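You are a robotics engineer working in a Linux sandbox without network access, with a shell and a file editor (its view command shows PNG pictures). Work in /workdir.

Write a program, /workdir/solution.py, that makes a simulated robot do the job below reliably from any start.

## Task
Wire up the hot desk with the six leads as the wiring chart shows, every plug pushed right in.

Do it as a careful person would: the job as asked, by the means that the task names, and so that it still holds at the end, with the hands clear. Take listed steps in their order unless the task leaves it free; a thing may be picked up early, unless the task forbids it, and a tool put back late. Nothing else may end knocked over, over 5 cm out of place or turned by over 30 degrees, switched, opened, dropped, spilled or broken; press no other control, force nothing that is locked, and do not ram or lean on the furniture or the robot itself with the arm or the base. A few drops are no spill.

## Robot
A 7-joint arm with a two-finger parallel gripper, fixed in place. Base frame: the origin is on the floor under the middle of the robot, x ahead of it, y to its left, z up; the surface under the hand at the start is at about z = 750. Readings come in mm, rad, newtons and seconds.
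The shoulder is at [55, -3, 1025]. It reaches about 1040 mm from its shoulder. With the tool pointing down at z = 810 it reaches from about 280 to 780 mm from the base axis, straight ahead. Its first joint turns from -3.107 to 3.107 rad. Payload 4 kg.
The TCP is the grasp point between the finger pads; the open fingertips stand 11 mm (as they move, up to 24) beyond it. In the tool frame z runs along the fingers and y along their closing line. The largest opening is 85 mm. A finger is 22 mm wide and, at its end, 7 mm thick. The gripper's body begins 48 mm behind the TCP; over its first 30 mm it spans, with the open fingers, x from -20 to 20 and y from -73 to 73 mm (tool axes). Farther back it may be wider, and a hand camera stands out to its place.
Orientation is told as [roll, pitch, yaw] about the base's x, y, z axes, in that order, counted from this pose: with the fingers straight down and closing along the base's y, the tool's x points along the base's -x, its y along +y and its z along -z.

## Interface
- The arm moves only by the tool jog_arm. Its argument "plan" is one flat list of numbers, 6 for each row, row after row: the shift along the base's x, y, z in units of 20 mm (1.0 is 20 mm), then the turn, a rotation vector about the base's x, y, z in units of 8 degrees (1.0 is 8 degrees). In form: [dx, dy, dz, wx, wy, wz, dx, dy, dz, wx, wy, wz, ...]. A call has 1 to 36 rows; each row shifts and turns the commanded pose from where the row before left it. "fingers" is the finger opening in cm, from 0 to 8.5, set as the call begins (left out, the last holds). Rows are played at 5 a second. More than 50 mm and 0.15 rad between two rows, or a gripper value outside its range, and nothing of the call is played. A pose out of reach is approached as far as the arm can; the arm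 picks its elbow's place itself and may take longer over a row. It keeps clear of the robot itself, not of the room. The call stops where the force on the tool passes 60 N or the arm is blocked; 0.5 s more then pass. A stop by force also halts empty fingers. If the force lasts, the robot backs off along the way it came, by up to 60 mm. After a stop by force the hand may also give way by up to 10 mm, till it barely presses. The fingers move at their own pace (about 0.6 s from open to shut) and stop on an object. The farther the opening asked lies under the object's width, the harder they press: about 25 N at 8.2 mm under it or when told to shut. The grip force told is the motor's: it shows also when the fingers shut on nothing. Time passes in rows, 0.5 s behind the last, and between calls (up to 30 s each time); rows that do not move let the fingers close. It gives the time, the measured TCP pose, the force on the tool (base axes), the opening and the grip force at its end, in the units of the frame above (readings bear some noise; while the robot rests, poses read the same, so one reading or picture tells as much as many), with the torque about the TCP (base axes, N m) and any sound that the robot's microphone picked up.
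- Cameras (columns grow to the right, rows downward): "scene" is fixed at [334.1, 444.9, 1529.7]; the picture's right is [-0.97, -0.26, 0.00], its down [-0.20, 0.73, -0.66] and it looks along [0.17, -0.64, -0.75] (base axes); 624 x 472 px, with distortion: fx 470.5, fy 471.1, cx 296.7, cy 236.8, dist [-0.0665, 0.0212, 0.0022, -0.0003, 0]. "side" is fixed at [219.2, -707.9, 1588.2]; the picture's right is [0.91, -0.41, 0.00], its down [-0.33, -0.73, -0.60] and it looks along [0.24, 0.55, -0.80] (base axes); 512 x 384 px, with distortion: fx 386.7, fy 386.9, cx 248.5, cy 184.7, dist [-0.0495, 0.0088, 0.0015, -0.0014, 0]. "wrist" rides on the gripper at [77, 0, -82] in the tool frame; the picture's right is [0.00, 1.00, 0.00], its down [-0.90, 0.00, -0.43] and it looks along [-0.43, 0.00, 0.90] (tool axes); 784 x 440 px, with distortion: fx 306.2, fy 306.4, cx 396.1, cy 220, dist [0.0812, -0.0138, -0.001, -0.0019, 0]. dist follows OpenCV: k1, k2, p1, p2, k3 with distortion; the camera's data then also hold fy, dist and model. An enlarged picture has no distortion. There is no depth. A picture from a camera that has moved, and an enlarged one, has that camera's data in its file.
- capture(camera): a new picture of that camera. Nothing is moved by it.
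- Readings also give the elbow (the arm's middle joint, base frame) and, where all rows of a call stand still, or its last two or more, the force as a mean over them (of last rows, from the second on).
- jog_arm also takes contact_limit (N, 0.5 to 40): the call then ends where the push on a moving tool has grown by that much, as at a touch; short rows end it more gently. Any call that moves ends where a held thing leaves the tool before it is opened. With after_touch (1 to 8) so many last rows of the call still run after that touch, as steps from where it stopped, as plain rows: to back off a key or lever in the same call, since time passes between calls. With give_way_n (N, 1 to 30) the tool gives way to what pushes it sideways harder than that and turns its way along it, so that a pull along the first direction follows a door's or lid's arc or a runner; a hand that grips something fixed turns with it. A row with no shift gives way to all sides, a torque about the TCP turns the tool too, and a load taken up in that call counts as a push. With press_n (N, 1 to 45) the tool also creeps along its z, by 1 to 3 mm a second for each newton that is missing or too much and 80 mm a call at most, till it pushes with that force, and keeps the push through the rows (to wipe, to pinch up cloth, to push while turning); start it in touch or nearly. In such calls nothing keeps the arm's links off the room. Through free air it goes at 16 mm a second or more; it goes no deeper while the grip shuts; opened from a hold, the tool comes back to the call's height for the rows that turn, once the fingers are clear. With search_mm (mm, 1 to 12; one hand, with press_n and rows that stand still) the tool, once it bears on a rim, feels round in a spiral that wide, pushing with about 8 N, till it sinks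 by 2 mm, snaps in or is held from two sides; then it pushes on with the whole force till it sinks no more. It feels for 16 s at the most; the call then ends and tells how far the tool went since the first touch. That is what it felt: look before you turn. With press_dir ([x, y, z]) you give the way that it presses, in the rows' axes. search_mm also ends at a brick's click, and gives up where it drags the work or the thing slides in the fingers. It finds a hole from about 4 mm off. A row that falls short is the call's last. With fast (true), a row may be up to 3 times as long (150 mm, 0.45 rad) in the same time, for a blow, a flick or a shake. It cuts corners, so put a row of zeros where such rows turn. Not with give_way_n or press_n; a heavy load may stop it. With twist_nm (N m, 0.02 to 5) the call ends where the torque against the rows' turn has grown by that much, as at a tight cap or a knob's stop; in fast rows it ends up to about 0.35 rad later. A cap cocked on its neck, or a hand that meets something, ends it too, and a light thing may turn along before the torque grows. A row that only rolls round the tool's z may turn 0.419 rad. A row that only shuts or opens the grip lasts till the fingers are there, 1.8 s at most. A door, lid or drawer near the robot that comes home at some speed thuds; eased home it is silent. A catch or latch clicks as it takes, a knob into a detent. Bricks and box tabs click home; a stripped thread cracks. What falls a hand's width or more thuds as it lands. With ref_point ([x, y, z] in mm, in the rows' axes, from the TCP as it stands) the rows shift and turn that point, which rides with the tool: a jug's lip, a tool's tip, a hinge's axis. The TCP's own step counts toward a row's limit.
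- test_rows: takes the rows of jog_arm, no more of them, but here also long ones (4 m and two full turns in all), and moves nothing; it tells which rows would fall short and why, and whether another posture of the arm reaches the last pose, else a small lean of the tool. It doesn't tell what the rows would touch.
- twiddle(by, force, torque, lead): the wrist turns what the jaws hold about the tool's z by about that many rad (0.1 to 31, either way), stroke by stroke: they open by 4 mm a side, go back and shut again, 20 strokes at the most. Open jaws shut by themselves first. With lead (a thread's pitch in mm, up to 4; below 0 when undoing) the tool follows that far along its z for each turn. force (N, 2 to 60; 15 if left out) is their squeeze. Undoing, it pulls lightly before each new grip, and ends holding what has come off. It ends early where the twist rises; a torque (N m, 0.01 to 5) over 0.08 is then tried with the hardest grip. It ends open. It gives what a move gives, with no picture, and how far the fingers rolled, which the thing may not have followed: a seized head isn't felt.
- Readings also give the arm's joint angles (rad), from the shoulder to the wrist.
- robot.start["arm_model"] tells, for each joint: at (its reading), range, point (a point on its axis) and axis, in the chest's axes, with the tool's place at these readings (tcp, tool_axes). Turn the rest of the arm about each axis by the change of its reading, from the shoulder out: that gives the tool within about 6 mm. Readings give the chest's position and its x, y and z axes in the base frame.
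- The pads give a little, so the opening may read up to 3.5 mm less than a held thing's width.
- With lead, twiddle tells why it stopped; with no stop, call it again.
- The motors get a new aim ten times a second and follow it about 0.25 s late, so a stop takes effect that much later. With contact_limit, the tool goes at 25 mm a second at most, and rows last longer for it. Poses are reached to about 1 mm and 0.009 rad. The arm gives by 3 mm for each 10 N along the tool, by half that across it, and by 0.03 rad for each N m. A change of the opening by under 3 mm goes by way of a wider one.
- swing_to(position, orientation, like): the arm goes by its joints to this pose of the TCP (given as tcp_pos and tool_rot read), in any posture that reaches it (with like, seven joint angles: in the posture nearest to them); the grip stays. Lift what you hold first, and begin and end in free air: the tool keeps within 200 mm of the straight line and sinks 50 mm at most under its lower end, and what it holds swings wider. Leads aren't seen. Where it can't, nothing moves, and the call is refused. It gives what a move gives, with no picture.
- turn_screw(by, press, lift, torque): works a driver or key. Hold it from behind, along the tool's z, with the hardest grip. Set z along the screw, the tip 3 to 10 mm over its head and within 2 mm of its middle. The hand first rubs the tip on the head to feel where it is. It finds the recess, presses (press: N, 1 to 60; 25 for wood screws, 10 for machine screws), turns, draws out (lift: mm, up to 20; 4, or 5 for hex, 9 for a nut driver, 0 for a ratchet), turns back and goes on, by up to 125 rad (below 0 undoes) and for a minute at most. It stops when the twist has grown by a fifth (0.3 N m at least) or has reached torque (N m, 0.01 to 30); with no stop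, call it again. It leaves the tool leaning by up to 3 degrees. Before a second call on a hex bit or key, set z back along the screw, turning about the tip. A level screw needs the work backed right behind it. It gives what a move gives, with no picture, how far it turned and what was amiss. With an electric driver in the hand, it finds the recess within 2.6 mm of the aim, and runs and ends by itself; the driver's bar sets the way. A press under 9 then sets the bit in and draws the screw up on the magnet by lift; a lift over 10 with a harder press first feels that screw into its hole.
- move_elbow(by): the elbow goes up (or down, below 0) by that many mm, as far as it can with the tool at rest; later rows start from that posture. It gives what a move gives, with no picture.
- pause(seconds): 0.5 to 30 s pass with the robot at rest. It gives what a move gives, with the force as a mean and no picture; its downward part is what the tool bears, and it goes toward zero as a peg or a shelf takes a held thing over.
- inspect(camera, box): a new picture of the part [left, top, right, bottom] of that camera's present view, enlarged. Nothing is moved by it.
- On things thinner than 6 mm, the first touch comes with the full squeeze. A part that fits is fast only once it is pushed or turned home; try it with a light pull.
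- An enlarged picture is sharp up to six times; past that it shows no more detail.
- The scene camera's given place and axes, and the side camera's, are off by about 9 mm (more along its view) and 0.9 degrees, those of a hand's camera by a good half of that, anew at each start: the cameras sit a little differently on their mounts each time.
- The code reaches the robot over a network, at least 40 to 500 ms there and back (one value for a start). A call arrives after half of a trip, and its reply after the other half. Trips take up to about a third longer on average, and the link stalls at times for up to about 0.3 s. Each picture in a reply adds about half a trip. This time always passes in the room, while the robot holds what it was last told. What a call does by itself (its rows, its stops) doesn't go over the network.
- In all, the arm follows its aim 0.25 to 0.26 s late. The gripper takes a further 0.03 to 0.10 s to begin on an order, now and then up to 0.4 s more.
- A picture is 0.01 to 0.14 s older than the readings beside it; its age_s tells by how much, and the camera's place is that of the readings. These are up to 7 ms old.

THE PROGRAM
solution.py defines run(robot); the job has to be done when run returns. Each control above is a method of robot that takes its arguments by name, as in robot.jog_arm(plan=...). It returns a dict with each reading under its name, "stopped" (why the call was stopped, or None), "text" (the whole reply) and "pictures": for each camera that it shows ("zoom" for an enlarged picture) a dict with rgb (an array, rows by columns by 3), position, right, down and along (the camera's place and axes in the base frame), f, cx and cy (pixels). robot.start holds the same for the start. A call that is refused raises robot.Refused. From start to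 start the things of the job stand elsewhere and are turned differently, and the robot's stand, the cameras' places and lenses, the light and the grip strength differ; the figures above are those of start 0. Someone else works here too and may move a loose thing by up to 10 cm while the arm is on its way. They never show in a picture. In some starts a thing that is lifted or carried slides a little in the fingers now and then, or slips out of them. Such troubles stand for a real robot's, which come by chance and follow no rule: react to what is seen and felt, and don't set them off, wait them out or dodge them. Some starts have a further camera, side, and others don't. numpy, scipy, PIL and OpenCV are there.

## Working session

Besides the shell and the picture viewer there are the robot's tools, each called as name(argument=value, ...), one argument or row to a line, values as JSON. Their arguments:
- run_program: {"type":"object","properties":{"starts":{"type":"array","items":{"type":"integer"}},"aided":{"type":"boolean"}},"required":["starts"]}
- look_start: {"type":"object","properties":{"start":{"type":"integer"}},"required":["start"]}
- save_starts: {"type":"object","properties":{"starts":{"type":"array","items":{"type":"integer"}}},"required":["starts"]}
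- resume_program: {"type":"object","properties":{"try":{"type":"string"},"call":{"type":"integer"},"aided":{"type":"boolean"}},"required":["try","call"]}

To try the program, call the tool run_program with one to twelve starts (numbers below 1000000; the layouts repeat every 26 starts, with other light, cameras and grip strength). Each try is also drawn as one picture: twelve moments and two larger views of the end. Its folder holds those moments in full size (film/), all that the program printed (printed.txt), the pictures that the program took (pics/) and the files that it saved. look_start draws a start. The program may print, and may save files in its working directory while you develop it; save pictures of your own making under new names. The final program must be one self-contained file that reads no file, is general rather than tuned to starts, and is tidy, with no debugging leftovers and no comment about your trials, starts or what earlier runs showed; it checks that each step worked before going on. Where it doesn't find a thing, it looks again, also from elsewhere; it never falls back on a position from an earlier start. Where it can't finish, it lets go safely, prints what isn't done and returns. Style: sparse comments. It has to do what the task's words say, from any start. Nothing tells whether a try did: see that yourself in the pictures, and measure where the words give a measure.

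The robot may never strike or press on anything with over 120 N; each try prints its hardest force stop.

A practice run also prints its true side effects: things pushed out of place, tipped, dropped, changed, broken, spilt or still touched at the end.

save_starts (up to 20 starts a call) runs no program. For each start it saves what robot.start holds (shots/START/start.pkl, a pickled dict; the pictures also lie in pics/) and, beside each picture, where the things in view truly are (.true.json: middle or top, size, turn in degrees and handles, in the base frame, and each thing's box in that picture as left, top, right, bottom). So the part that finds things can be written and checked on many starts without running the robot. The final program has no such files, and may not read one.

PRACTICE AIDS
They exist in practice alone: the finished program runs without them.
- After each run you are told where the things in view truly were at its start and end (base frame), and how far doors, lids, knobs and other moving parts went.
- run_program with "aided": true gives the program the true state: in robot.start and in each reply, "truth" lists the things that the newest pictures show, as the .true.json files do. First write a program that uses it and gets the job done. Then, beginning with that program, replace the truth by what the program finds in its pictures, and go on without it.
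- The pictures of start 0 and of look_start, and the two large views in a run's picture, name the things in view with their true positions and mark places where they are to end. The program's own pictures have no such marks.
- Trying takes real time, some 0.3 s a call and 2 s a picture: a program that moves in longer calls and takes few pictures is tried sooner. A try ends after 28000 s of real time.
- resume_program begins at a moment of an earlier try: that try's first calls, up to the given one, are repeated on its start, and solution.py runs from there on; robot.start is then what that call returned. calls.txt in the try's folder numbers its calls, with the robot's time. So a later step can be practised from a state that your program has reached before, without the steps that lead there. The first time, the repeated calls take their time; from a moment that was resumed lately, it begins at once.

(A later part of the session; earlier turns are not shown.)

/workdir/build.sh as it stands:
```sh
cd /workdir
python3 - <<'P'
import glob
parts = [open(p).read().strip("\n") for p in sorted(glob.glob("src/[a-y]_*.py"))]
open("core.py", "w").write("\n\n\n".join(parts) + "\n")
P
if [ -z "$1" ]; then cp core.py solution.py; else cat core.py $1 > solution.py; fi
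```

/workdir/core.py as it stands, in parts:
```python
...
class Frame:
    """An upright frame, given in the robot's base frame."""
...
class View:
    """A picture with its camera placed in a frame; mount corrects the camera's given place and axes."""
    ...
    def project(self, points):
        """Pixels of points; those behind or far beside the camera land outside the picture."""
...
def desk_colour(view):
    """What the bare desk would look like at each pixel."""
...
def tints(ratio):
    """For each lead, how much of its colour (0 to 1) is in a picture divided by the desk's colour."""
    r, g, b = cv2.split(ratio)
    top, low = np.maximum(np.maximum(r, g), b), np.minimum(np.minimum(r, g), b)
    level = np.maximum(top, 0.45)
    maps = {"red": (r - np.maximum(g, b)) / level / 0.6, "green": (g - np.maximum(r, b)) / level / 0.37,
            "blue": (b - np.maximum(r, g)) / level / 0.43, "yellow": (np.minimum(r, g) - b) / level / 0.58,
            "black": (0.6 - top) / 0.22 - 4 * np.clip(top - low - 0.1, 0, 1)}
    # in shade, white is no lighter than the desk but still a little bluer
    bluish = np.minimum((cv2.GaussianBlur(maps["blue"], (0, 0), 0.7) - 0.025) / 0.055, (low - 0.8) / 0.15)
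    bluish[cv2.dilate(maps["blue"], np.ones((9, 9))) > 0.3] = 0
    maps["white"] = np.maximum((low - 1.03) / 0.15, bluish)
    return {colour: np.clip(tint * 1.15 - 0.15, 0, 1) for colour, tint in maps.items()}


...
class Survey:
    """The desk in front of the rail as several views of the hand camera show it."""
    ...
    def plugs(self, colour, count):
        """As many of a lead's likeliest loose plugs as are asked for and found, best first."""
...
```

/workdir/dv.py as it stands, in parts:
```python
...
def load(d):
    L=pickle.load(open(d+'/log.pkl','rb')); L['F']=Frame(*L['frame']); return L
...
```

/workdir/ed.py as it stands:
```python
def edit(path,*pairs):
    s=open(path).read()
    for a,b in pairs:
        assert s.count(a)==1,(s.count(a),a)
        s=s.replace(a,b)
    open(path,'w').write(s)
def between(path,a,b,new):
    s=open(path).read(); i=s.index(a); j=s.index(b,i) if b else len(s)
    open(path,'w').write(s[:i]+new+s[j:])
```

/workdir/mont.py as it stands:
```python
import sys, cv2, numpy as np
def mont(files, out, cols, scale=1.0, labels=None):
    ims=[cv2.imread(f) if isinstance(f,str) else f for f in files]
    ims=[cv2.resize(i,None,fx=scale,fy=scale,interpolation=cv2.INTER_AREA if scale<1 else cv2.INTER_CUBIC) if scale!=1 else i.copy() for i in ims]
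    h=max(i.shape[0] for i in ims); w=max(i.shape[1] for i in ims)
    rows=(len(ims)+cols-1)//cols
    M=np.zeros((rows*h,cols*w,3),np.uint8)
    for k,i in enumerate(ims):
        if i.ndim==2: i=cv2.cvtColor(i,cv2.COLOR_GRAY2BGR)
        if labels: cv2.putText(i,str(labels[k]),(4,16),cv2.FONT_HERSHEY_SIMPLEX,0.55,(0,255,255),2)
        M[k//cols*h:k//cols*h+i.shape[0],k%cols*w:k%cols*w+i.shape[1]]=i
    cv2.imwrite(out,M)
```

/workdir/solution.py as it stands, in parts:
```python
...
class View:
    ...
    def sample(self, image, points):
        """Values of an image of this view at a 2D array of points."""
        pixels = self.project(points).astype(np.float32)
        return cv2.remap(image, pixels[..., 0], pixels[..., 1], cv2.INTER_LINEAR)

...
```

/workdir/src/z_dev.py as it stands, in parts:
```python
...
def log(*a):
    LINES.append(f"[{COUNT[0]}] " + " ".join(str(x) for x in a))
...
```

View /workdir/v/charts.png

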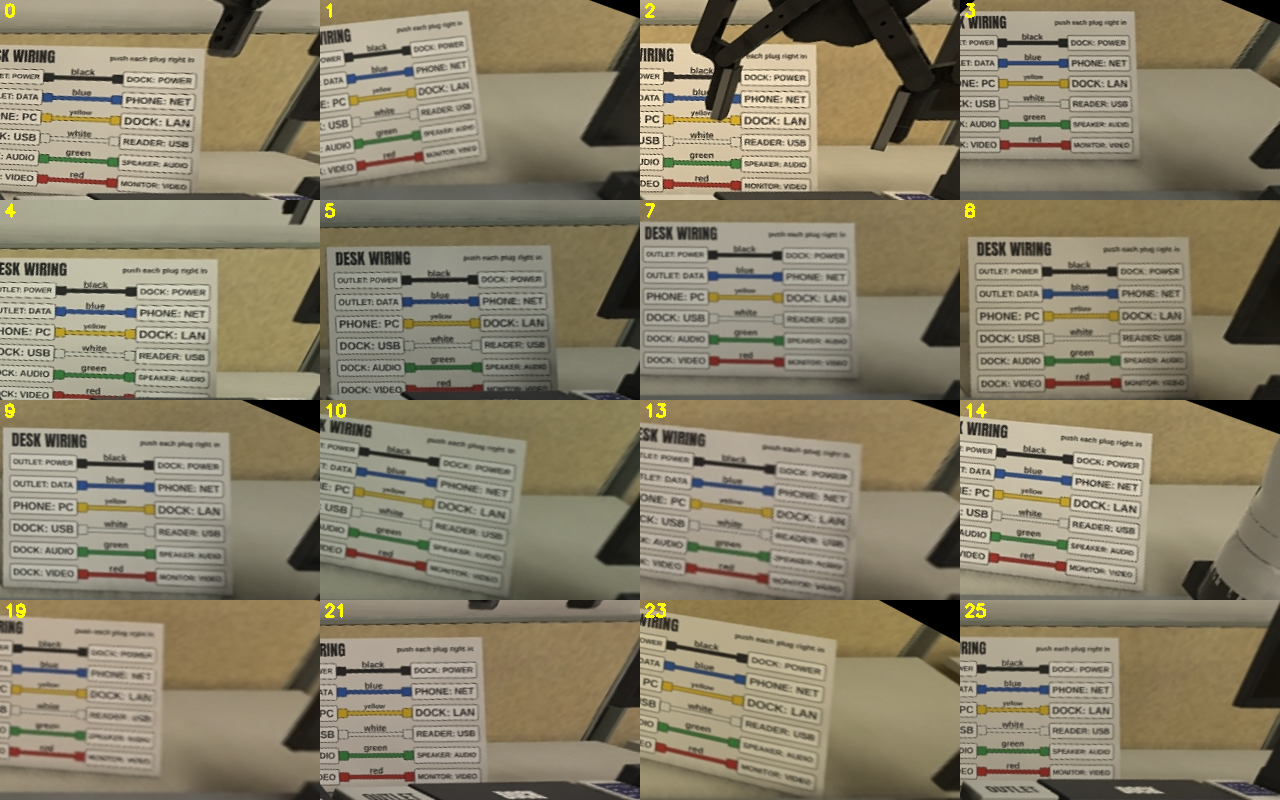

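run_program(
  starts=[130561,100070,100142,100039,100120,100019,100069,100078,100159,100099,100151,100143],
)

```text
start 130561: the program ran to its end; ended at 1079 s after 493 calls; force stops 0; side effects: none; picture: runs/047_start130561/film.png
truly, at the start (base frame, mm): black lead middle [299.0, -41.0, 752.0]; black plug middle [389.0, 50.0, 756.0], turned -59.0 degrees; black plug middle [422.0, -5.0, 756.0], turned -59.0 degrees; blue lead middle [302.0, -171.0, 753.0]; blue plug middle [399.0, -85.0, 756.0], turned -63.0 degrees; blue plug middle [428.0, -142.0, 756.0], turned -63.0 degrees; yellow lead middle [243.0, 170.0, 752.0]; yellow plug middle [372.0, 177.0, 756.0], turned -101.0 degrees; yellow plug middle [360.0, 114.0, 756.0], turned -101.0 degrees; white lead middle [379.0, -534.0, 752.0]; white plug middle [478.0, -453.0, 755.0], turned -65.0 degrees; white plug middle [505.0, -511.0, 755.0], turned -65.0 degrees; green lead middle [342.0, -298.0, 752.0]; green plug middle [440.0, -212.0, 755.0], turned -61.0 degrees; green plug middle [470.0, -268.0, 755.0], turned -61.0 degrees; red lead middle [381.0, -364.0, 754.0]
truly, at the end (base frame, mm): black lead middle [421.0, -34.0, 769.0]; black plug middle [543.0, -1.0, 792.0], turned -90.0 degrees; black plug middle [543.0, -75.0, 792.0], turned -90.0 degrees; blue lead middle [425.0, 136.0, 772.0]; blue plug middle [545.0, 220.0, 792.0], turned -90.0 degrees; blue plug middle [545.0, 51.0, 792.0], turned -90.0 degrees; yellow lead middle [442.0, 18.0, 778.0]; yellow plug middle [544.0, 160.0, 792.0], turned -90.0 degrees; yellow plug middle [545.0, -125.0, 792.0], turned -90.0 degrees; white lead middle [440.0, -259.0, 787.0]; white plug middle [543.0, -175.0, 792.0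], turned -90.0 degrees; white plug middle [542.0, -348.0, 793.0], turned -90.0 degrees; green lead middle [444.0, -364.0, 770.0]; green plug middle [545.0, -225.0, 792.0], turned -90.0 degrees; green plug middle [545.0, -428.0, 792.0], turned -89.0 degrees; red lead middle [437.0, -396.0, 772.0]
All twelve plugs are in and were pressed home.
[492] surveys 24 pulls 6 setbacks 0 out 0

start 100070: the program ran to its end; ended at 717 s after 327 calls; force stops 0; side effects: none; picture: runs/047_start100070/film.png
truly, at the start (base frame, mm): black lead middle [186.0, 519.0, 752.0]; black plug middle [269.0, 617.0, 756.0], turned -55.0 degrees; black plug middle [306.0, 565.0, 756.0], turned -55.0 degrees; blue lead middle [263.0, 356.0, 753.0]; blue plug middle [337.0, 462.0, 756.0], turned -49.0 degrees; blue plug middle [379.0, 413.0, 756.0], turned -49.0 degrees; yellow lead middle [90.0, 509.0, 754.0]; yellow plug middle [190.0, 600.0, 756.0], turned -60.0 degrees; yellow plug middle [212.0, 538.0, 756.0], turned -59.0 degrees; white lead middle [562.0, 0.0, 752.0]; white plug middle [583.0, 126.0, 755.0], turned -24.0 degrees; white plug middle [642.0, 101.0, 755.0], turned -24.0 degrees; green lead middle [406.0, 238.0, 752.0]; green plug middle [484.0, 343.0, 755.0], turned -50.0 degrees; green plug middle [524.0, 294.0, 755.0], turned -50.0 degrees; red lead middle [562.0, 146.0, 753.0]
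truly, at the end (base frame, mm): black lead middle [309.0, 439.0, 767.0]; black plug middle [384.0, 525.0, 792.0], turned -45.0 degrees; black plug middle [437.0, 472.0, 791.0], turned -44.0 degrees; blue lead middle [204.0, 538.0, 771.0]; blue plug middle [229.0, 682.0, 792.0], turned -45.0 degrees; blue plug middle [349.0, 563.0, 792.0], turned -45.0 degrees; yellow lead middle [300.0, 467.0, 775.0]; yellow plug middle [272.0, 640.0, 792.0], turned -45.0 degrees; yellow plug middle [473.0, 438.0, 792.0], turned -45.0 degrees; white lead middle [483.0, 261.0, 770.0]; white plug middle [507.0, 402.0, 792.0], turned -45.0 degrees; white plug middle [630.0, 279.0, 792.0], turned -45.0 degrees; green lead middle [545.0, 211.0, 767.0]; green plug middle [544.0, 368.0, 792.0], turned -45.0 degrees; green plug middle [688.0, 224.0, 791.0], turned -45.0 degrees; red lead middle [586.0, 184.0, 774.0]
All twelve plugs are in and were pressed home.
[327] surveys 15 pulls 1 setbacks 0 out 0

start 100142: the program ran to its end; ended at 733 s after 327 calls; force stops 0; side effects: none; picture: runs/047_start100142/film.png
truly, at the start (base frame, mm): black lead middle [261.0, 21.0, 752.0]; black plug middle [385.0, -15.0, 756.0], turned -121.0 degrees; black plug middle [352.0, -70.0, 756.0], turned -121.0 degrees; blue lead middle [377.0, -127.0, 753.0]; blue plug middle [497.0, -76.0, 756.0], turned -81.0 degrees; blue plug middle [507.0, -139.0, 756.0], turned -81.0 degrees; yellow lead middle [252.0, 195.0, 753.0]; yellow plug middle [381.0, 210.0, 756.0], turned -98.0 degrees; yellow plug middle [372.0, 147.0, 756.0], turned -98.0 degrees; white lead middle [298.0, -562.0, 752.0]; white plug middle [358.0, -443.0, 755.0], turned -36.0 degrees; white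 plug middle [418.0, -510.0, 755.0], turned -54.0 degrees; green lead middle [311.0, -262.0, 752.0]; green plug middle [435.0, -220.0, 755.0], turned -85.0 degrees; green plug middle [440.0, -284.0, 755.0], turned -85.0 degrees; red lead middle [381.0, -437.0, 754.0]
truly, at the end (base frame, mm): black lead middle [430.0, -1.0, 770.0]; black plug middle [542.0, -1.0, 791.0], turned -90.0 degrees; black plug middle [543.0, -75.0, 792.0], turned -90.0 degrees; blue lead middle [427.0, 122.0, 770.0]; blue plug middle [544.0, 220.0, 792.0], turned -90.0 degrees; blue plug middle [545.0, 51.0, 792.0], turned -90.0 degrees; yellow lead middle [442.0, 18.0, 777.0]; yellow plug middle [544.0, 160.0, 792.0], turned -90.0 degrees; yellow plug middle [544.0, -125.0, 792.0], turned -90.0 degrees; white lead middle [447.0, -303.0, 775.0]; white plug middle [543.0, -175.0, 792.0], turned -90.0 degrees; white plug middle [542.0, -348.0, 792.0], turned -90.0 degrees; green lead middle [447.0, -367.0, 770.0]; green plug middle [545.0, -225.0, 792.0], turned -90.0 degrees; green plug middle [545.0, -428.0, 792.0], turned -90.0 degrees; red lead middle [455.0, -398.0, 781.0]
All twelve plugs are in and were pressed home.
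[327] surveys 16 pulls 2 setbacks 0 out 0

start 100039: the program ran to its end; ended at 770 s after 358 calls; force stops 0; side effects: none; picture: runs/047_start100039/film.png
truly, at the start (base frame, mm): black lead middle [295.0, -117.0, 752.0]; black plug middle [390.0, -203.0, 756.0], turned -146.0 degrees; black plug middle [337.0, -238.0, 756.0], turned -146.0 degrees; blue lead middle [215.0, -272.0, 753.0]; blue plug middle [339.0, -309.0, 756.0], turned -121.0 degrees; blue plug middle [306.0, -364.0, 756.0], turned -121.0 degrees; yellow lead middle [358.0, -154.0, 754.0]; yellow plug middle [467.0, -224.0, 756.0], turned -137.0 degrees; yellow plug middle [420.0, -268.0, 756.0], turned -137.0 degrees; white lead middle [-149.0, -544.0, 752.0]; white plug middle [-25.0, -579.0, 755.0], turned -120.0 degrees; white plug middle [-57.0, -634.0, 755.0], turned -120.0 degrees; green lead middle [130.0, -400.0, 752.0]; green plug middle [261.0, -404.0, 755.0], turned -106.0 degrees; green plug middle [243.0, -466.0, 755.0], turned -106.0 degrees; red lead middle [76.0, -473.0, 754.0]
truly, at the end (base frame, mm): black lead middle [328.0, -283.0, 772.0]; black plug middle [418.0, -349.0, 792.0], turned -135.0 degrees; black plug middle [366.0, -401.0, 792.0], turned -135.0 degrees; blue lead middle [417.0, -194.0, 772.0]; blue plug middle [576.0, -194.0, 792.0], turned -135.0 degrees; blue plug middle [456.0, -314.0, 792.0], turned -135.0 degrees; yellow lead middle [369.0, -261.0, 778.0]; yellow plug middle [533.0, -236.0, 792.0], turned -135.0 degrees; yellow plug middle [332.0, -438.0, 792.0], turned -135.0 degrees; white lead middle [151.0, -450.0, 771.0]; white plug middle [295.0, -472.0, 792.0], turned -135.0 degrees; white plug middle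 [173.0, -595.0, 792.0], turned -135.0 degrees; green lead middle [107.0, -499.0, 770.0]; green plug middle [262.0, -509.0, 792.0], turned -135.0 degrees; green plug middle [118.0, -653.0, 792.0], turned -135.0 degrees; red lead middle [61.0, -556.0, 772.0]
All twelve plugs are in and were pressed home.
[358] surveys 19 pulls 2 setbacks 2 out 0

start 100120: the program ran to its end; ended at 619 s after 294 calls; force stops 0; side effects: none; picture: runs/047_start100120/film.png
truly, at the start (base frame, mm): black lead middle [347.0, 365.0, 752.0]; black plug middle [428.0, 458.0, 756.0], turned -48.0 degrees; black plug middle [470.0, 410.0, 756.0], turned -48.0 degrees; blue lead middle [346.0, 245.0, 754.0]; blue plug middle [414.0, 356.0, 756.0], turned -45.0 degrees; blue plug middle [458.0, 309.0, 757.0], turned -47.0 degrees; yellow lead middle [140.0, 503.0, 753.0]; yellow plug middle [206.0, 615.0, 756.0], turned -45.0 degrees; yellow plug middle [251.0, 570.0, 756.0], turned -45.0 degrees; white lead middle [567.0, -4.0, 752.0]; white plug middle [635.0, 106.0, 755.0], turned -46.0 degrees; white plug middle [679.0, 59.0, 755.0], turned -46.0 degrees; green lead middle [413.0, 237.0, 752.0]; green plug middle [525.0, 305.0, 755.0], turned -73.0 degrees; green plug middle [544.0, 244.0, 755.0], turned -73.0 degrees; red lead middle [568.0, 99.0, 753.0]
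truly, at the end (base frame, mm): black lead middle [349.0, 391.0, 769.0]; black plug middle [420.0, 489.0, 792.0], turned -45.0 degrees; black plug middle [472.0, 437.0, 792.0], turned -45.0 degrees; blue lead middle [240.0, 503.0, 773.0]; blue plug middle [264.0, 647.0, 792.0], turned -45.0 degrees; blue plug middle [384.0, 527.0, 793.0], turned -45.0 degrees; yellow lead middle [336.0, 432.0, 776.0]; yellow plug middle [307.0, 604.0, 792.0], turned -45.0 degrees; yellow plug middle [509.0, 403.0, 792.0], turned -45.0 degrees; white lead middle [556.0, 206.0, 772.0]; white plug middle [543.0, 366.0, 792.0], turned -45.0 degrees; white plug middle [665.0, 244.0, 792.0], turned -45.0 degrees; green lead middle [564.0, 187.0, 768.0]; green plug middle [580.0, 332.0, 792.0], turned -45.0 degrees; green plug middle [723.0, 189.0, 792.0], turned -45.0 degrees; red lead middle [621.0, 158.0, 773.0]
All twelve plugs are in and were pressed home.
[294] surveys 14 pulls 0 setbacks 0 out 0

start 100019: the program ran to its end; ended at 670 s after 322 calls; force stops 0; side effects: none; picture: runs/047_start100019/film.png
truly, at the start (base frame, mm): black lead middle [269.0, 426.0, 752.0]; black plug middle [368.0, 508.0, 756.0], turned -65.0 degrees; black plug middle [395.0, 450.0, 756.0], turned -65.0 degrees; blue lead middle [376.0, 152.0, 753.0]; blue plug middle [434.0, 268.0, 756.0], turned -41.0 degrees; blue plug middle [483.0, 226.0, 756.0], turned -41.0 degrees; yellow lead middle [145.0, 561.0, 753.0]; yellow plug middle [229.0, 660.0, 756.0], turned -54.0 degrees; yellow plug middle [266.0, 608.0, 756.0], turned -54.0 degrees; white lead middle [620.0, 75.0, 752.0]; white plug middle [720.0, 155.0, 755.0], turned -66.0 degrees; white plug middle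 [746.0, 96.0, 755.0], turned -66.0 degrees; green lead middle [491.0, 204.0, 754.0]; green plug middle [463.0, 335.0, 755.0], turned -13.0 degrees; green plug middle [526.0, 321.0, 755.0], turned -13.0 degrees; red lead middle [538.0, 149.0, 753.0]
truly, at the end (base frame, mm): black lead middle [352.0, 391.0, 767.0]; black plug middle [420.0, 489.0, 792.0], turned -45.0 degrees; black plug middle [472.0, 437.0, 792.0], turned -45.0 degrees; blue lead middle [240.0, 503.0, 772.0]; blue plug middle [264.0, 647.0, 792.0], turned -45.0 degrees; blue plug middle [384.0, 527.0, 792.0], turned -45.0 degrees; yellow lead middle [334.0, 436.0, 775.0]; yellow plug middle [307.0, 604.0, 792.0], turned -45.0 degrees; yellow plug middle [509.0, 403.0, 792.0], turned -45.0 degrees; white lead middle [527.0, 217.0, 771.0]; white plug middle [543.0, 366.0, 792.0], turned -45.0 degrees; white plug middle [665.0, 244.0, 792.0], turned -45.0 degrees; green lead middle [586.0, 195.0, 777.0]; green plug middle [580.0, 333.0, 792.0], turned -45.0 degrees; green plug middle [723.0, 189.0, 792.0], turned -44.0 degrees; red lead middle [625.0, 133.0, 772.0]
All twelve plugs are in and were pressed home.
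[322] surveys 16 pulls 2 setbacks 0 out 0

start 100069: the program ran to its end; ended at 952 s after 420 calls; force stops 0; side effects: none; picture: runs/047_start100069/film.png
truly, at the start (base frame, mm): black lead middle [351.0, 130.0, 752.0]; black plug middle [480.0, 128.0, 756.0], turned -105.0 degrees; black plug middle [463.0, 67.0, 756.0], turned -105.0 degrees; blue lead middle [293.0, -49.0, 753.0]; blue plug middle [419.0, -17.0, 756.0], turned -90.0 degrees; blue plug middle [419.0, -81.0, 756.0], turned -90.0 degrees; yellow lead middle [346.0, 245.0, 753.0]; yellow plug middle [463.0, 300.0, 756.0], turned -79.0 degrees; yellow plug middle [475.0, 237.0, 756.0], turned -79.0 degrees; white lead middle [311.0, -374.0, 752.0]; white plug middle [424.0, -418.0, 755.0], turned -129.0 degrees; white plug middle [410.0, -455.0, 755.0], turned -117.0 degrees; green lead middle [343.0, -220.0, 752.0]; green plug middle [449.0, -143.0, 755.0], turned -68.0 degrees; green plug middle [473.0, -202.0, 755.0], turned -68.0 degrees; red lead middle [396.0, -312.0, 754.0]
truly, at the end (base frame, mm): black lead middle [421.0, 19.0, 769.0]; black plug middle [543.0, 49.0, 792.0], turned -90.0 degrees; black plug middle [543.0, -25.0, 792.0], turned -90.0 degrees; blue lead middle [425.0, 185.0, 771.0]; blue plug middle [545.0, 270.0, 792.0], turned -90.0 degrees; blue plug middle [544.0, 101.0, 792.0], turned -90.0 degrees; yellow lead middle [442.0, 68.0, 777.0]; yellow plug middle [544.0, 210.0, 792.0], turned -89.0 degrees; yellow plug middle [544.0, -75.0, 792.0], turned -90.0 degrees; white lead middle [425.0, -211.0, 772.0]; white plug middle [542.0, -125.0, 792.0], turned -90.0 degrees; white plug middle [542.0, -298.0, 792.0], turned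 -90.0 degrees; green lead middle [429.0, -277.0, 770.0]; green plug middle [545.0, -175.0, 792.0], turned -90.0 degrees; green plug middle [545.0, -378.0, 792.0], turned -90.0 degrees; red lead middle [436.0, -350.0, 772.0]
All twelve plugs are in and were pressed home.
[420] surveys 19 pulls 3 setbacks 2 out 0

start 100078: the program ran to its end; ended at 781 s after 384 calls; force stops 0; side effects: none; picture: runs/047_start100078/film.png
truly, at the start (base frame, mm): black lead middle [223.0, 470.0, 753.0]; black plug middle [317.0, 555.0, 756.0], turned -67.0 degrees; black plug middle [343.0, 496.0, 756.0], turned -67.0 degrees; blue lead middle [284.0, 288.0, 753.0]; blue plug middle [389.0, 364.0, 756.0], turned -69.0 degrees; blue plug middle [413.0, 304.0, 756.0], turned -69.0 degrees; yellow lead middle [156.0, 342.0, 753.0]; yellow plug middle [145.0, 472.0, 756.0], turned -9.0 degrees; yellow plug middle [208.0, 461.0, 756.0], turned -9.0 degrees; white lead middle [589.0, 5.0, 752.0]; white plug middle [649.0, 118.0, 755.0], turned -42.0 degrees; white plug middle [696.0, 75.0, 755.0], turned -42.0 degrees; green lead middle [415.0, 225.0, 752.0]; green plug middle [530.0, 289.0, 755.0], turned -75.0 degrees; green plug middle [546.0, 227.0, 755.0], turned -75.0 degrees; red lead middle [579.0, 121.0, 753.0]
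truly, at the end (base frame, mm): black lead middle [344.0, 425.0, 770.0]; black plug middle [419.0, 489.0, 791.0], turned -45.0 degrees; black plug middle [472.0, 437.0, 792.0], turned -45.0 degrees; blue lead middle [246.0, 498.0, 771.0]; blue plug middle [264.0, 647.0, 792.0], turned -45.0 degrees; blue plug middle [384.0, 527.0, 792.0], turned -45.0 degrees; yellow lead middle [335.0, 433.0, 775.0]; yellow plug middle [307.0, 604.0, 792.0], turned -44.0 degrees; yellow plug middle [509.0, 403.0, 792.0], turned -45.0 degrees; white lead middle [519.0, 225.0, 770.0]; white plug middle [543.0, 366.0, 792.0], turned -45.0 degrees; white plug middle [665.0, 244.0, 792.0], turned -45.0 degrees; green lead middle [597.0, 165.0, 770.0]; green plug middle [580.0, 333.0, 792.0], turned -45.0 degrees; green plug middle [723.0, 189.0, 792.0], turned -45.0 degrees; red lead middle [623.0, 137.0, 773.0]
All twelve plugs are in and were pressed home.
[384] surveys 19 pulls 5 setbacks 0 out 0

start 100159: the program ran to its end; ended at 884 s after 374 calls; force stops 0; side effects: none; picture: runs/047_start100159/film.png
truly, at the start (base frame, mm): black lead middle [413.0, -9.0, 752.0]; black plug middle [519.0, 64.0, 756.0], turned -70.0 degrees; black plug middle [541.0, 4.0, 756.0], turned -70.0 degrees; blue lead middle [354.0, -136.0, 754.0]; blue plug middle [453.0, -44.0, 756.0], turned -58.0 degrees; blue plug middle [475.0, -107.0, 756.0], turned -59.0 degrees; yellow lead middle [427.0, 231.0, 753.0]; yellow plug middle [557.0, 241.0, 756.0], turned -100.0 degrees; yellow plug middle [546.0, 178.0, 756.0], turned -100.0 degrees; white lead middle [398.0, -515.0, 752.0]; white plug middle [513.0, -458.0, 755.0], turned -78.0 degrees; white plug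 middle [527.0, -520.0, 755.0], turned -78.0 degrees; green lead middle [453.0, -300.0, 755.0]; green plug middle [554.0, -221.0, 755.0], turned -66.0 degrees; green plug middle [580.0, -279.0, 755.0], turned -66.0 degrees; red lead middle [298.0, -207.0, 754.0]
truly, at the end (base frame, mm): black lead middle [490.0, 2.0, 765.0]; black plug middle [593.0, -1.0, 792.0], turned -90.0 degrees; black plug middle [592.0, -75.0, 791.0], turned -90.0 degrees; blue lead middle [476.0, 127.0, 771.0]; blue plug middle [594.0, 220.0, 792.0], turned -90.0 degrees; blue plug middle [594.0, 51.0, 792.0], turned -90.0 degrees; yellow lead middle [492.0, 18.0, 778.0]; yellow plug middle [595.0, 160.0, 792.0], turned -90.0 degrees; yellow plug middle [595.0, -125.0, 792.0], turned -90.0 degrees; white lead middle [476.0, -263.0, 771.0]; white plug middle [593.0, -175.0, 792.0], turned -90.0 degrees; white plug middle [593.0, -348.0, 792.0], turned -90.0 degrees; green lead middle [479.0, -327.0, 770.0]; green plug middle [595.0, -225.0, 792.0], turned -90.0 degrees; green plug middle [595.0, -428.0, 792.0], turned -89.0 degrees; red lead middle [486.0, -400.0, 774.0]
All twelve plugs are in and were pressed home.
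[374] surveys 19 pulls 5 setbacks 0 out 0

start 100099: the program ran to its end; ended at 674 s after 324 calls; force stops 0; side effects: none; picture: runs/047_start100099/film.png
truly, at the start (base frame, mm): black lead middle [331.0, 377.0, 754.0]; black plug middle [369.0, 498.0, 756.0], turned -33.0 degrees; black plug middle [422.0, 463.0, 756.0], turned -33.0 degrees; blue lead middle [348.0, 229.0, 753.0]; blue plug middle [359.0, 359.0, 756.0], turned -19.0 degrees; blue plug middle [419.0, 338.0, 756.0], turned -19.0 degrees; yellow lead middle [235.0, 451.0, 753.0]; yellow plug middle [244.0, 580.0, 756.0], turned -18.0 degrees; yellow plug middle [304.0, 560.0, 756.0], turned -18.0 degrees; white lead middle [617.0, 87.0, 752.0]; white plug middle [735.0, 139.0, 755.0], turned -82.0 degrees; white plug middle [743.0, 75.0, 755.0], turned -80.0 degrees; green lead middle [428.0, 252.0, 752.0]; green plug middle [491.0, 373.0, 755.0], turned -67.0 degrees; green plug middle [516.0, 314.0, 755.0], turned -67.0 degrees; red lead middle [560.0, 100.0, 754.0]
truly, at the end (base frame, mm): black lead middle [357.0, 433.0, 778.0]; black plug middle [420.0, 489.0, 792.0], turned -45.0 degrees; black plug middle [472.0, 437.0, 792.0], turned -45.0 degrees; blue lead middle [241.0, 502.0, 772.0]; blue plug middle [264.0, 647.0, 792.0], turned -45.0 degrees; blue plug middle [384.0, 527.0, 793.0], turned -45.0 degrees; yellow lead middle [337.0, 435.0, 774.0]; yellow plug middle [307.0, 604.0, 792.0], turned -44.0 degrees; yellow plug middle [509.0, 403.0, 792.0], turned -45.0 degrees; white lead middle [527.0, 217.0, 770.0]; white plug middle [543.0, 366.0, 792.0], turned -45.0 degrees; white plug middle [665.0, 244.0, 792.0], turned -45.0 degrees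; green lead middle [580.0, 171.0, 770.0]; green plug middle [580.0, 333.0, 792.0], turned -45.0 degrees; green plug middle [723.0, 189.0, 792.0], turned -44.0 degrees; red lead middle [627.0, 132.0, 772.0]
All twelve plugs are in and were pressed home.
[324] surveys 16 pulls 2 setbacks 0 out 0

start 100151: the program ran to its end; ended at 714 s after 332 calls; force stops 0; side effects: none; picture: runs/047_start100151/film.png
truly, at the start (base frame, mm): black lead middle [331.0, 377.0, 754.0]; black plug middle [369.0, 498.0, 756.0], turned -33.0 degrees; black plug middle [422.0, 463.0, 756.0], turned -33.0 degrees; blue lead middle [348.0, 229.0, 753.0]; blue plug middle [359.0, 359.0, 756.0], turned -19.0 degrees; blue plug middle [419.0, 338.0, 756.0], turned -19.0 degrees; yellow lead middle [235.0, 451.0, 753.0]; yellow plug middle [244.0, 580.0, 756.0], turned -18.0 degrees; yellow plug middle [304.0, 560.0, 756.0], turned -18.0 degrees; white lead middle [617.0, 87.0, 752.0]; white plug middle [735.0, 139.0, 755.0], turned -82.0 degrees; white plug middle [743.0, 75.0, 755.0], turned -80.0 degrees; green lead middle [428.0, 252.0, 752.0]; green plug middle [491.0, 373.0, 755.0], turned -67.0 degrees; green plug middle [516.0, 314.0, 755.0], turned -67.0 degrees; red lead middle [560.0, 100.0, 754.0]
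truly, at the end (base frame, mm): black lead middle [358.0, 381.0, 769.0]; black plug middle [420.0, 489.0, 792.0], turned -45.0 degrees; black plug middle [472.0, 437.0, 791.0], turned -45.0 degrees; blue lead middle [242.0, 501.0, 771.0]; blue plug middle [264.0, 647.0, 792.0], turned -45.0 degrees; blue plug middle [384.0, 527.0, 792.0], turned -45.0 degrees; yellow lead middle [335.0, 432.0, 777.0]; yellow plug middle [307.0, 604.0, 792.0], turned -45.0 degrees; yellow plug middle [508.0, 403.0, 792.0], turned -45.0 degrees; white lead middle [527.0, 217.0, 770.0]; white plug middle [543.0, 366.0, 792.0], turned -45.0 degrees; white plug middle [665.0, 244.0, 792.0], turned -45.0 degrees; green lead middle [580.0, 171.0, 770.0]; green plug middle [580.0, 333.0, 792.0], turned -45.0 degrees; green plug middle [723.0, 189.0, 792.0], turned -45.0 degrees; red lead middle [627.0, 132.0, 772.0]
All twelve plugs are in and were pressed home.
[332] surveys 16 pulls 2 setbacks 0 out 0

start 100143: the program ran to its end; ended at 861 s after 359 calls; force stops 0; side effects: none; picture: runs/047_start100143/film.png
truly, at the start (base frame, mm): black lead middle [295.0, -117.0, 752.0]; black plug middle [390.0, -203.0, 756.0], turned -146.0 degrees; black plug middle [337.0, -238.0, 756.0], turned -146.0 degrees; blue lead middle [215.0, -272.0, 753.0]; blue plug middle [339.0, -309.0, 756.0], turned -121.0 degrees; blue plug middle [306.0, -364.0, 756.0], turned -121.0 degrees; yellow lead middle [358.0, -154.0, 754.0]; yellow plug middle [467.0, -224.0, 756.0], turned -137.0 degrees; yellow plug middle [420.0, -268.0, 756.0], turned -137.0 degrees; white lead middle [-149.0, -544.0, 752.0]; white plug middle [-25.0, -579.0, 755.0], turned -120.0 degrees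; white plug middle [-57.0, -634.0, 755.0], turned -120.0 degrees; green lead middle [130.0, -400.0, 752.0]; green plug middle [261.0, -404.0, 755.0], turned -106.0 degrees; green plug middle [243.0, -466.0, 755.0], turned -106.0 degrees; red lead middle [76.0, -473.0, 754.0]
truly, at the end (base frame, mm): black lead middle [337.0, -270.0, 770.0]; black plug middle [419.0, -349.0, 792.0], turned -135.0 degrees; black plug middle [366.0, -401.0, 792.0], turned -135.0 degrees; blue lead middle [422.0, -183.0, 771.0]; blue plug middle [576.0, -194.0, 792.0], turned -135.0 degrees; blue plug middle [457.0, -313.0, 792.0], turned -135.0 degrees; yellow lead middle [363.0, -264.0, 777.0]; yellow plug middle [534.0, -236.0, 792.0], turned -135.0 degrees; yellow plug middle [332.0, -438.0, 792.0], turned -135.0 degrees; white lead middle [151.0, -450.0, 772.0]; white plug middle [295.0, -472.0, 792.0], turned -135.0 degrees; white plug middle [173.0, -594.0, 792.0], turned -135.0 degrees; green lead middle [109.0, -498.0, 770.0]; green plug middle [262.0, -509.0, 792.0], turned -136.0 degrees; green plug middle [118.0, -653.0, 792.0], turned -135.0 degrees; red lead middle [61.0, -556.0, 772.0]
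All twelve plugs are in and were pressed home.
[359] surveys 19 pulls 3 setbacks 2 out 0
```

```bash
cd /workdir; bash build.sh; for n in 100039 100069 100143; do echo "== $n"; grep -B7 -E "SETBACK|LOOSE|STOP" runs/047_start$n/log.txt | grep -v -E "order|survey" | cut -c1-130; done; echo; grep -h -E "survey (0|1) " runs/047_start100039/log.txt | cut -c1-420; grep -c SWING runs/047_*/log.txt | tr '\n' ' '; grep -h -E "STOP|LOOSE" runs/047_*/log.txt
```

```text
== 100039
[55] push 26 [-21.1 225.8  62.6] [-1.9  0.1 -0.7] 14.4 'snap'
[55] let go [-21.1 225.9  62.6] 14.4 stopped in row 19: the force on the tool changed by as much 
[64] PLUG black [-139.3  217.5] -7 0.79 DOCK POWER lean 15 op 18 
[67] TAKE FAILED [-1.3 -0.3  3.6] open 18.2 of 12
[67] let go [-147.8  218.1   30.1] 18.2 stopped in row 6: the force on the tool changed by as much a
[68] SETBACK
[76] PLUG black [-139.6  217.8] -7 0.79 DOCK POWER lean 15 op 18 
[79] TAKE FAILED [-0.9 -0.3  3.5] open 17.7 of 12
[79] let go [-147.7  218.3   30. ] 17.7 stopped in row 6: the force on the tool changed by as much a
[80] SETBACK
== 100069
[65] take err [-1.1  1.  -0.2] open 3.7 of 5.0
[66] let go [-168.7   68.9   32.5] 3.7 
[75] PLUG blue [-58.7  80.2] 6 0.85 PHONE NET lean 15 op 23 aside [0. 0. 0.]
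[78] TAKE FAILED [-1.5 -2.4 12. ] open 22.9 of 14
[78] let go [-67.4  77.1  38.5] 22.9 stopped in row 1: the force on the tool changed by as much a
[79] SETBACK
--
[201] push 22 [-29.6 -99.2  66.1] [-2.2  0.7 -0.3] 20.3 ''
[205] push 22 [-29.5 -98.8  58.8] [-1.8 -1.  -0.5] 20.3 ''
[208] push 22 [ -29.6 -103.2   63.9] [-2.1 -0.9 -1.1] 20.3 ''
[212] push 22 [-29.3 -97.9  62.5] [-1.  -0.2 -1.6] 20.3 ''
[219] push 22 [ -29.3 -101.8   68.1] [-2.5 -0.8 -0.1] 20.3 ''
[220] LAY DOWN DOCK VIDEO
[223] let go [ -89.8 -130.    27.6] 20.3 
[224] SETBACK
== 100143
[81] TAKE FAILED [1.4 0.2 3.1] open 0.0 of 4.0
[81] let go [-267.7  229.1   29.6] 0.0 
[90] PLUG black [-139.5  220.1] -8 0.77 DOCK POWER lean 15 op 18 
[93] TAKE FAILED [-2.1 -1.1  3.9] open 18.6 of 12
[93] let go [-148.8  220.1   30.4] 18.6 stopped in row 5: the force on the tool changed by as much a
[94] SETBACK
[102] PLUG black [-139.3  220.3] -7 0.75 DOCK POWER lean 15 op 18 
[105] TAKE FAILED [-0.8  1.1  4.2] open 18.2 of 12
[105] let go [-147.3  222.2   30.7] 18.2 stopped in row 5: the force on the tool changed by as much a
[106] SETBACK

[29] survey 0 black:[(-147,194,-11,0.75),(-135,257,-11,0.72)] blue:[(-98,145,13,0.86),(-82,83,13,0.84)] yellow:[(-67,296,-1,0.86),(-70,232,-1,0.83)] white:[(-164,-302,11,0.41)] green:[(-87,23,30,0.82),(-55,-32,28,0.8)] red:[(-37,-157,-15,0.89),(-54,-218,-14,0.87)]
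[48] survey 1 black:[(-141,215,-10,0.76),(-135,257,-11,0.74)] blue:[(-92,123,-51,0.87)] yellow:[(-68,295,-1,0.85),(-70,232,-3,0.82)] white:[(-148,-363,11,0.86),(-164,-301,11,0.48)] green:[(-87,23,30,0.83),(-55,-32,28,0.81)] red:[(-37,-157,-15,0.89),(-55,-219,-17,0.87)]
runs/047_start100019/log.txt:1 runs/047_start100039/log.txt:1 runs/047_start100069/log.txt:1 runs/047_start100070/log.txt:1 runs/047_start100078/log.txt:3 runs/047_start100099/log.txt:2 runs/047_start100120/log.txt:1 runs/047_start100142/log.txt:1 runs/047_start100143/log.txt:1 runs/047_start100151/log.txt:1 runs/047_start100159/log.txt:3 runs/047_start130561/log.txt:1 [352] LOOSE READER USB
```

```bash
cd /workdir; f=$(grep -l LOOSE runs/047_*/log.txt); echo $f; grep -B4 -A8 LOOSE $f | cut -c1-150; grep -E "PLUG white|PULL white" -A4 $f | grep -v -E "order" | cut -c1-150 | head -30; echo; sed -n '/^\[18[0-9]\]/,/^\[201\]/p' runs/047_start100069/log.txt | cut -c1-260 | tail -8; grep -A12 "^\[224\] SETBACK" runs/047_start100069/log.txt | cut -c1-220; grep -o "white:[^ ]*" runs/047_start100039/log.txt | tr '\n' ' '
```

```text
runs/047_start130561/log.txt
[342] let go [-21.7 -49.8  57.7] 10.2 stopped in row 8: the force on the tool changed by as much a
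[347] push 10 [ -23.2 -100.3   61.4] [-2.   0.8  2.5] 20.4 ''
[347] let go [ -23.2 -100.3   61.4] 20.4 stopped in row 6: the force on the tool changed by as much a
[351] let go [ -24.4 -172.8   64.7] 0.0 
[352] LOOSE READER USB
[356] push 10 [ -23.  -253.3   64.7] [-0.1 -0.3  0.2] 10.1 ''
[356] let go [ -23.  -253.3   64.7] 10.1 stopped in row 8: the force on the tool changed by as much a
[361] push 10 [ -23.8 -350.4   65.2] [ 0.2  1.5 -0.3] 20.3 ''
[361] let go [ -23.8 -350.4   65.2] 20.3 stopped in row 7: the force on the tool changed by as much a
[370] survey 18 white:[(-22,-173,-15,0.0)]
[370] order ['white']
[380] survey 19 white:[(-17,-169,-6,0.0)]
[380] order ['white']
[195] PLUG white [ -78.2 -277.3] 23 0.83 DOCK USB lean 15 op 25 
[199] take err [-0.4 -0.5  0.3] open 15.9 of 16
[205] push 22 [-21.6  -0.   64.1] [-0.6  0.6 -0.1] 15.9 'snap'
[205] let go [-21.6  -0.   64.1] 15.9 stopped in row 16: the force on the tool changed by as much 
[214] survey 11 white:[(-59,-310,-53,0.88)] red:[(-56,-139,8,0.88),(-44,-203,8,0.87)]
--
[214] PLUG white [ -59.6 -310.5] -53 0.88 READER USB lean 20 op 25 
[218] take err [ 0.1 -0.8  0.1] open 16.1 of 16
[221] push 22 [ -21.7 -173.6   64.7] [-0.6  1.1 -0.9] 16.1 'snap'
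[221] let go [ -21.7 -173.5   64.7] 16.1 stopped in row 16: the force on the tool changed by as much 
[230] survey 12 red:[(-56,-139,10,0.88),(-44,-202,10,0.87)]
--
[392] PULL white [ -23.7 -173. ] -18 0.0 at [ -60.2 -156. ] by [-50.   0.] spin 0 slack 0
[396] take err [ 0.1  0.2 -0.4] open 3.1 of 4.0
[397] let go [-109.5 -154.7   32.9] 3.1 
[406] survey 21 white:[(-54,-162,2,0.84)]
[406] PLUG white [ -54.5 -162.8] 2 0.84 READER USB lean 20 op 25 
[410] take err [ 0.4 -0.5  0.1] open 16.2 of 16
[412] push 22 [ -25.8 -172.9   65.5] [-1.9  0.9  3.2] 16.2 ''
[415] push 13 [ -20.9 -173.1   63.8] [-11.7   5.    3.2] 16.2 'snap'
[415] let go [ -20.9 -173.1   63.8] 16.2 

[186] survey 9 white:[(-132,-293,-38,0.87),(-145,-330,-27,0.52)] green:[(-83,-77,21,0.8),(-108,-18,21,0.79)] red:[(-49,-148,38,0.89)]
[186] order ['red', 'green', 'white']
[186] PLUG red [ -49.7 -148.5] 38 0.89 DOCK VIDEO lean 15 op 29 
[190] take err [-0.7 -0.8  0.1] open 20.3 of 20
[194] push 22 [-29.5 -98.7  61.9] [-1.6  0.3 -1.1] 20.3 ''
[201] push 22 [-29.6 -99.2  66.1] [-2.2  0.7 -0.3] 20.3 ''
[224] SETBACK
[232] survey 10 white:[(-132,-295,-33,0.86),(-145,-330,-27,0.62)] green:[(-108,-18,21,0.79),(-83,-77,21,0.79)] red:[(-67,-138,45,0.89)]
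[232] order ['red', 'green', 'white']
[232] PLUG red [ -67.2 -138.4] 46 0.89 DOCK VIDEO lean 15 op 29 
[236] take err [ 1.1 -0.3 -0.3] open 20.3 of 20
[242] push 22 [ -19.5 -100.4   62.7] [-11.    1.    2.1] 20.3 'snap'
[242] let go [ -19.5 -100.3   62.7] 20.3 
[251] survey 11 white:[(-145,-331,-27,0.84),(-132,-295,-33,0.3)] green:[(-108,-18,21,0.8),(-83,-77,21,0.8)]
[251] order ['green', 'white']
[251] PLUG green [-83.4 -77.5] 22 0.8 SPEAKER AUDIO lean 20 op 19 
[255] take err [-0.8 -0.9  0.2] open 10.3 of 10
[260] push 27 [ -21.3 -253.2   63.2] [-12.3   4.    1.4] 10.3 'snap'
[260] let go [ -21.3 -253.2   63.2] 10.3 
white:[(-164,-302,11,0.41)] white:[(-148,-363,11,0.86),(-164,-301,11,0.48)] white:[(-164,-301,13,0.48),(-148,-363,11,0.3)] white:[(-148,-364,11,0.87),(-164,-302,11,0.85)] white:[(-148,-364,11,0.3),(-164,-302,11,0.3)] white:[(-148,-363,11,0.86),(-164,-302,13,0.86)] white:[(-148,-363,11,0.3),(-164,-302,13,0.3)] white:[(-148,-363,11,0.3),(-164,-302,13,0.3)] white:[(-164,-301,13,0.48),(-148,-363,11,0.3)] white:[(-164,-301,13,0.87),(-148,-363,11,0.75)] white:[(-165,-301,11,0.86),(-148,-363,11,0.49)] white:[(-165,-301,11,0.3),(-148,-363,11,0.3)] white:[(-165,-301,11,0.3),(-148,-363,11,0.3)] white:[(-165,-301,11,0.3),(-148,-363,11,0.3)] white:[(-148,-363,11,0.86),(-182,-307,5,0.74)] white:[(-156,-321,-66,0.0)] white:[(-146,-343,-64,0.88)] 
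```

```bash
cd /workdir; python3 - <<'EOF'
import pickle,cv2,numpy as np
import core as S
from mont import mont
K=pickle.load(open('runs/047_start100039/log.pkl','rb')); sv=[k for k in K if k['what']=='survey']
ims=[]
for k in (sv[0],sv[3]):
    P=[dict(p,rgb=cv2.imdecode(np.frombuffer(p['rgb'],np.uint8),1)) for p in k['pictures']]
    V=[S.View(p,S.Frame(*k['frame']),k['mount']) for p in P]; v=min(V,key=lambda v:v.eye[1])
    ratio=(v.rgb/S.desk_colour(v)).astype(np.float32)
    ims+= [np.ascontiguousarray(v.rgb[...,::-1]),(S.tints(ratio)['white']*255).astype(np.uint8)]
    for v in V:
        c,r=v.project(np.array([[-148,-363,10],[-148,-395,0],[-164,-302,10],[-164,-275,0.]])).astype(int).T
        print(v.eye.round(),[v.rgb[a,b].tolist() for a,b in zip(r,c) if 0<=a<440 and 0<=b<784])
mont(ims,'v/bright.png',2,0.7)
EOF
```

```text
[-237.  352.  323.] []
[-233.  154.  323.] []
[-234.  -46.  324.] [[255, 255, 255], [254, 247, 213], [255, 254, 254], [254, 243, 209]]
[-233. -247.  324.] [[255, 255, 247], [255, 238, 205], [255, 255, 246], [242, 223, 192]]
[-234.  354.  322.] []
[-234.  154.  324.] []
[-233.  -49.  323.] [[255, 255, 255], [255, 255, 224], [255, 255, 255], [255, 255, 224]]
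[-236. -243.  324.] [[255, 255, 244], [252, 234, 200], [254, 254, 237], [234, 217, 186]]
```

View /workdir/v/bright.png

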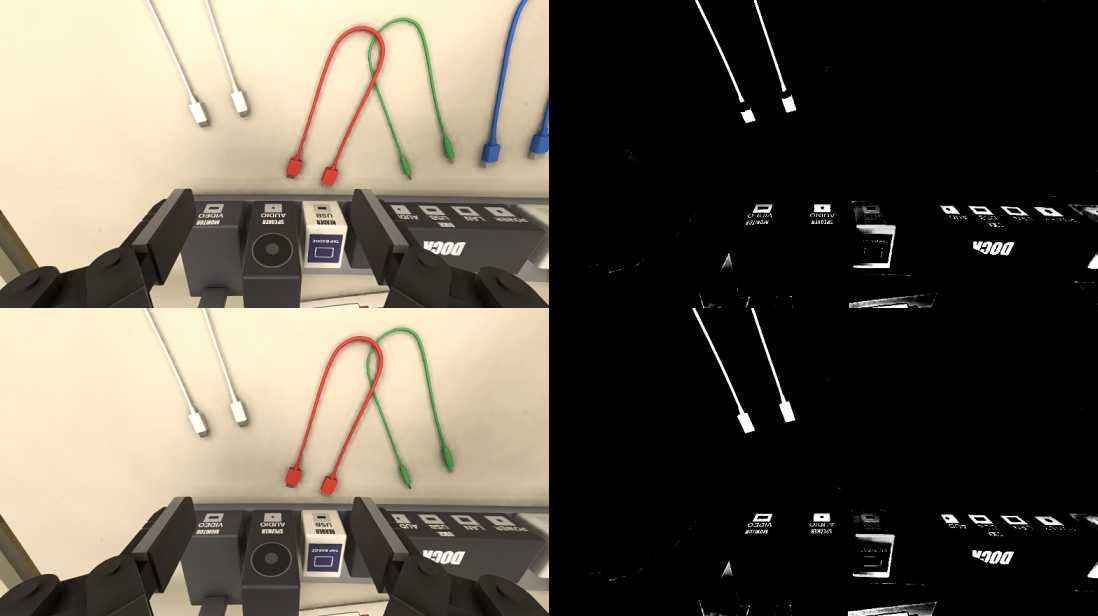

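```bash
cd /workdir; cp core.py old/core_047.py; python3 - <<'EOF'
from ed import *
edit('src/c_leads.py',('''    # in shade, white is no lighter than the desk but still a little bluer
''','''    # in shade or glare, white is no lighter than the desk but still bluer
'''),('''    bluish[cv2.dilate(maps["blue"], np.ones((9, 9))) > 0.3] = 0
''','''    maps["blue"][low > 0.9] = 0
    bluish[cv2.dilate(maps["blue"], np.ones((9, 9))) > 0.3] = 0
'''))
EOF
bash build.sh; cat > t30.py <<'EOF'
import pickle,cv2,sys,glob,numpy as np
sys.path.insert(0,'old')
import core as N, core_047 as O
from multiprocessing import Pool
cv2.setNumThreads(1)
def scores(S,k,level):
    P=[dict(p,rgb=cv2.imdecode(np.frombuffer(p['rgb'],np.uint8),1)) for p in k['pictures']]
    if level:
        g=level/np.percentile(P[1]['rgb'].mean(2),70)
        P=[dict(p,rgb=np.clip(p['rgb']*g,0,255).astype(np.uint8)) for p in P]
    sv=S.Survey([S.View(p,S.Frame(*k['frame']),k['mount']) for p in P])
    return {c:([p.score for p in sv.plugs(c,2)]+[0,0])[:2] for c in ('white','blue','black','yellow')}
def one(f):
    k=[k for k in pickle.load(open(f,'rb')) if k['what']=='survey'][0]; out=f[14:20]
    for level in (0,215,235):
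        o,n=scores(O,k,level),scores(N,k,level)
        out+=f" | w {min(o['white']):.2f}>{min(n['white']):.2f} b {min(o['blue']):.2f}>{min(n['blue']):.2f} k {min(n['black']):.2f} y {min(n['yellow']):.2f}"
    return out
with Pool(2) as P: print(*P.map(one,sorted(glob.glob('runs/047_*/log.pkl'))),sep='\n')
EOF
export OMP_NUM_THREADS=1 OPENBLAS_NUM_THREADS=1; time python3 t30.py
```

```text
100019 | w 0.85>0.85 b 0.87>0.87 k 0.85 y 0.82 | w 0.00>0.00 b 0.87>0.87 k 0.85 y 0.82 | w 0.00>0.00 b 0.87>0.87 k 0.85 y 0.82
100039 | w 0.00>0.86 b 0.84>0.84 k 0.72 y 0.83 | w 0.00>0.86 b 0.84>0.84 k 0.72 y 0.83 | w 0.56>0.83 b 0.84>0.84 k 0.71 y 0.84
100069 | w 0.84>0.84 b 0.88>0.88 k 0.84 y 0.81 | w 0.64>0.64 b 0.88>0.88 k 0.84 y 0.81 | w 0.00>0.00 b 0.88>0.88 k 0.84 y 0.81
100070 | w 0.83>0.83 b 0.86>0.86 k 0.84 y 0.84 | w 0.86>0.86 b 0.86>0.86 k 0.84 y 0.85 | w 0.83>0.83 b 0.86>0.86 k 0.84 y 0.85
100078 | w 0.84>0.84 b 0.86>0.86 k 0.75 y 0.70 | w 0.84>0.84 b 0.86>0.86 k 0.75 y 0.76 | w 0.60>0.84 b 0.86>0.86 k 0.74 y 0.71
100099 | w 0.87>0.87 b 0.87>0.87 k 0.85 y 0.83 | w 0.87>0.87 b 0.87>0.87 k 0.85 y 0.83 | w 0.85>0.85 b 0.87>0.87 k 0.85 y 0.83
100120 | w 0.77>0.77 b 0.83>0.83 k 0.78 y 0.84 | w 0.00>0.80 b 0.83>0.83 k 0.78 y 0.84 | w 0.44>0.81 b 0.83>0.83 k 0.78 y 0.84
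100142 | w 0.84>0.84 b 0.86>0.86 k 0.74 y 0.80 | w 0.72>0.87 b 0.86>0.86 k 0.74 y 0.83 | w 0.41>0.86 b 0.86>0.86 k 0.73 y 0.85
100143 | w 0.83>0.83 b 0.85>0.85 k 0.77 y 0.83 | w 0.00>0.85 b 0.85>0.85 k 0.77 y 0.84 | w 0.00>0.85 b 0.85>0.85 k 0.77 y 0.84
100151 | w 0.85>0.85 b 0.87>0.87 k 0.84 y 0.84 | w 0.00>0.85 b 0.87>0.87 k 0.84 y 0.84 | w 0.00>0.84 b 0.87>0.87 k 0.84 y 0.84
100159 | w 0.77>0.77 b 0.83>0.83 k 0.86 y 0.84 | w 0.00>0.79 b 0.84>0.84 k 0.85 y 0.85 | w 0.00>0.80 b 0.84>0.84 k 0.84 y 0.85
130561 | w 0.84>0.84 b 0.86>0.86 k 0.79 y 0.77 | w 0.40>0.85 b 0.86>0.86 k 0.79 y 0.84 | w 0.24>0.86 b 0.86>0.86 k 0.79 y 0.83
real	1m44.446s
user	3m14.162s
sys	0m3.710s
```

```bash
cd /workdir; bash build.sh; python3 unused.py; md5sum solution.py; cp solution.py old/final_048.py; diff old/final_035.py solution.py | grep -c '^[<>]'; awk 'length>120' solution.py | wc -l; grep -n -E "open\(|pickle|truth|print\(" solution.py; python3 - <<'EOF'
import random
random.seed(20261222)
L=list(range(26)); random.shuffle(L); L+=random.sample(range(26),10)
N=[random.randrange(6000,38000)*26+l for l in L]
for k in range(3): print(N[12*k:12*k+12])
EOF
```

```text
unused top run
unused local take_posture {None}
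007cd91da268ef0ff151433fd09279c8  solution.py
107
0
1416:                print(f"Not done: the {COLOUR[name]} lead isn't in {name}.")
1418:                print(f"Not checked: the {COLOUR[name]} plug in {name} may not be right in.")
1420:            print("All twelve plugs are in and were pressed home.")
1429:            print("The rail with the sockets wasn't found.")
1431:        print("A move was refused:", refusal)
[218739, 693200, 181472, 637996, 810597, 159354, 186327, 165692, 984575, 584941, 249427, 639527]
[258073, 780036, 224575, 631517, 591642, 556976, 518327, 975386, 900951, 752100, 350288, 481522]
[971678, 914253, 326839, 964059, 732033, 514278, 639230, 626543, 193247, 214250, 183880, 297021]
```

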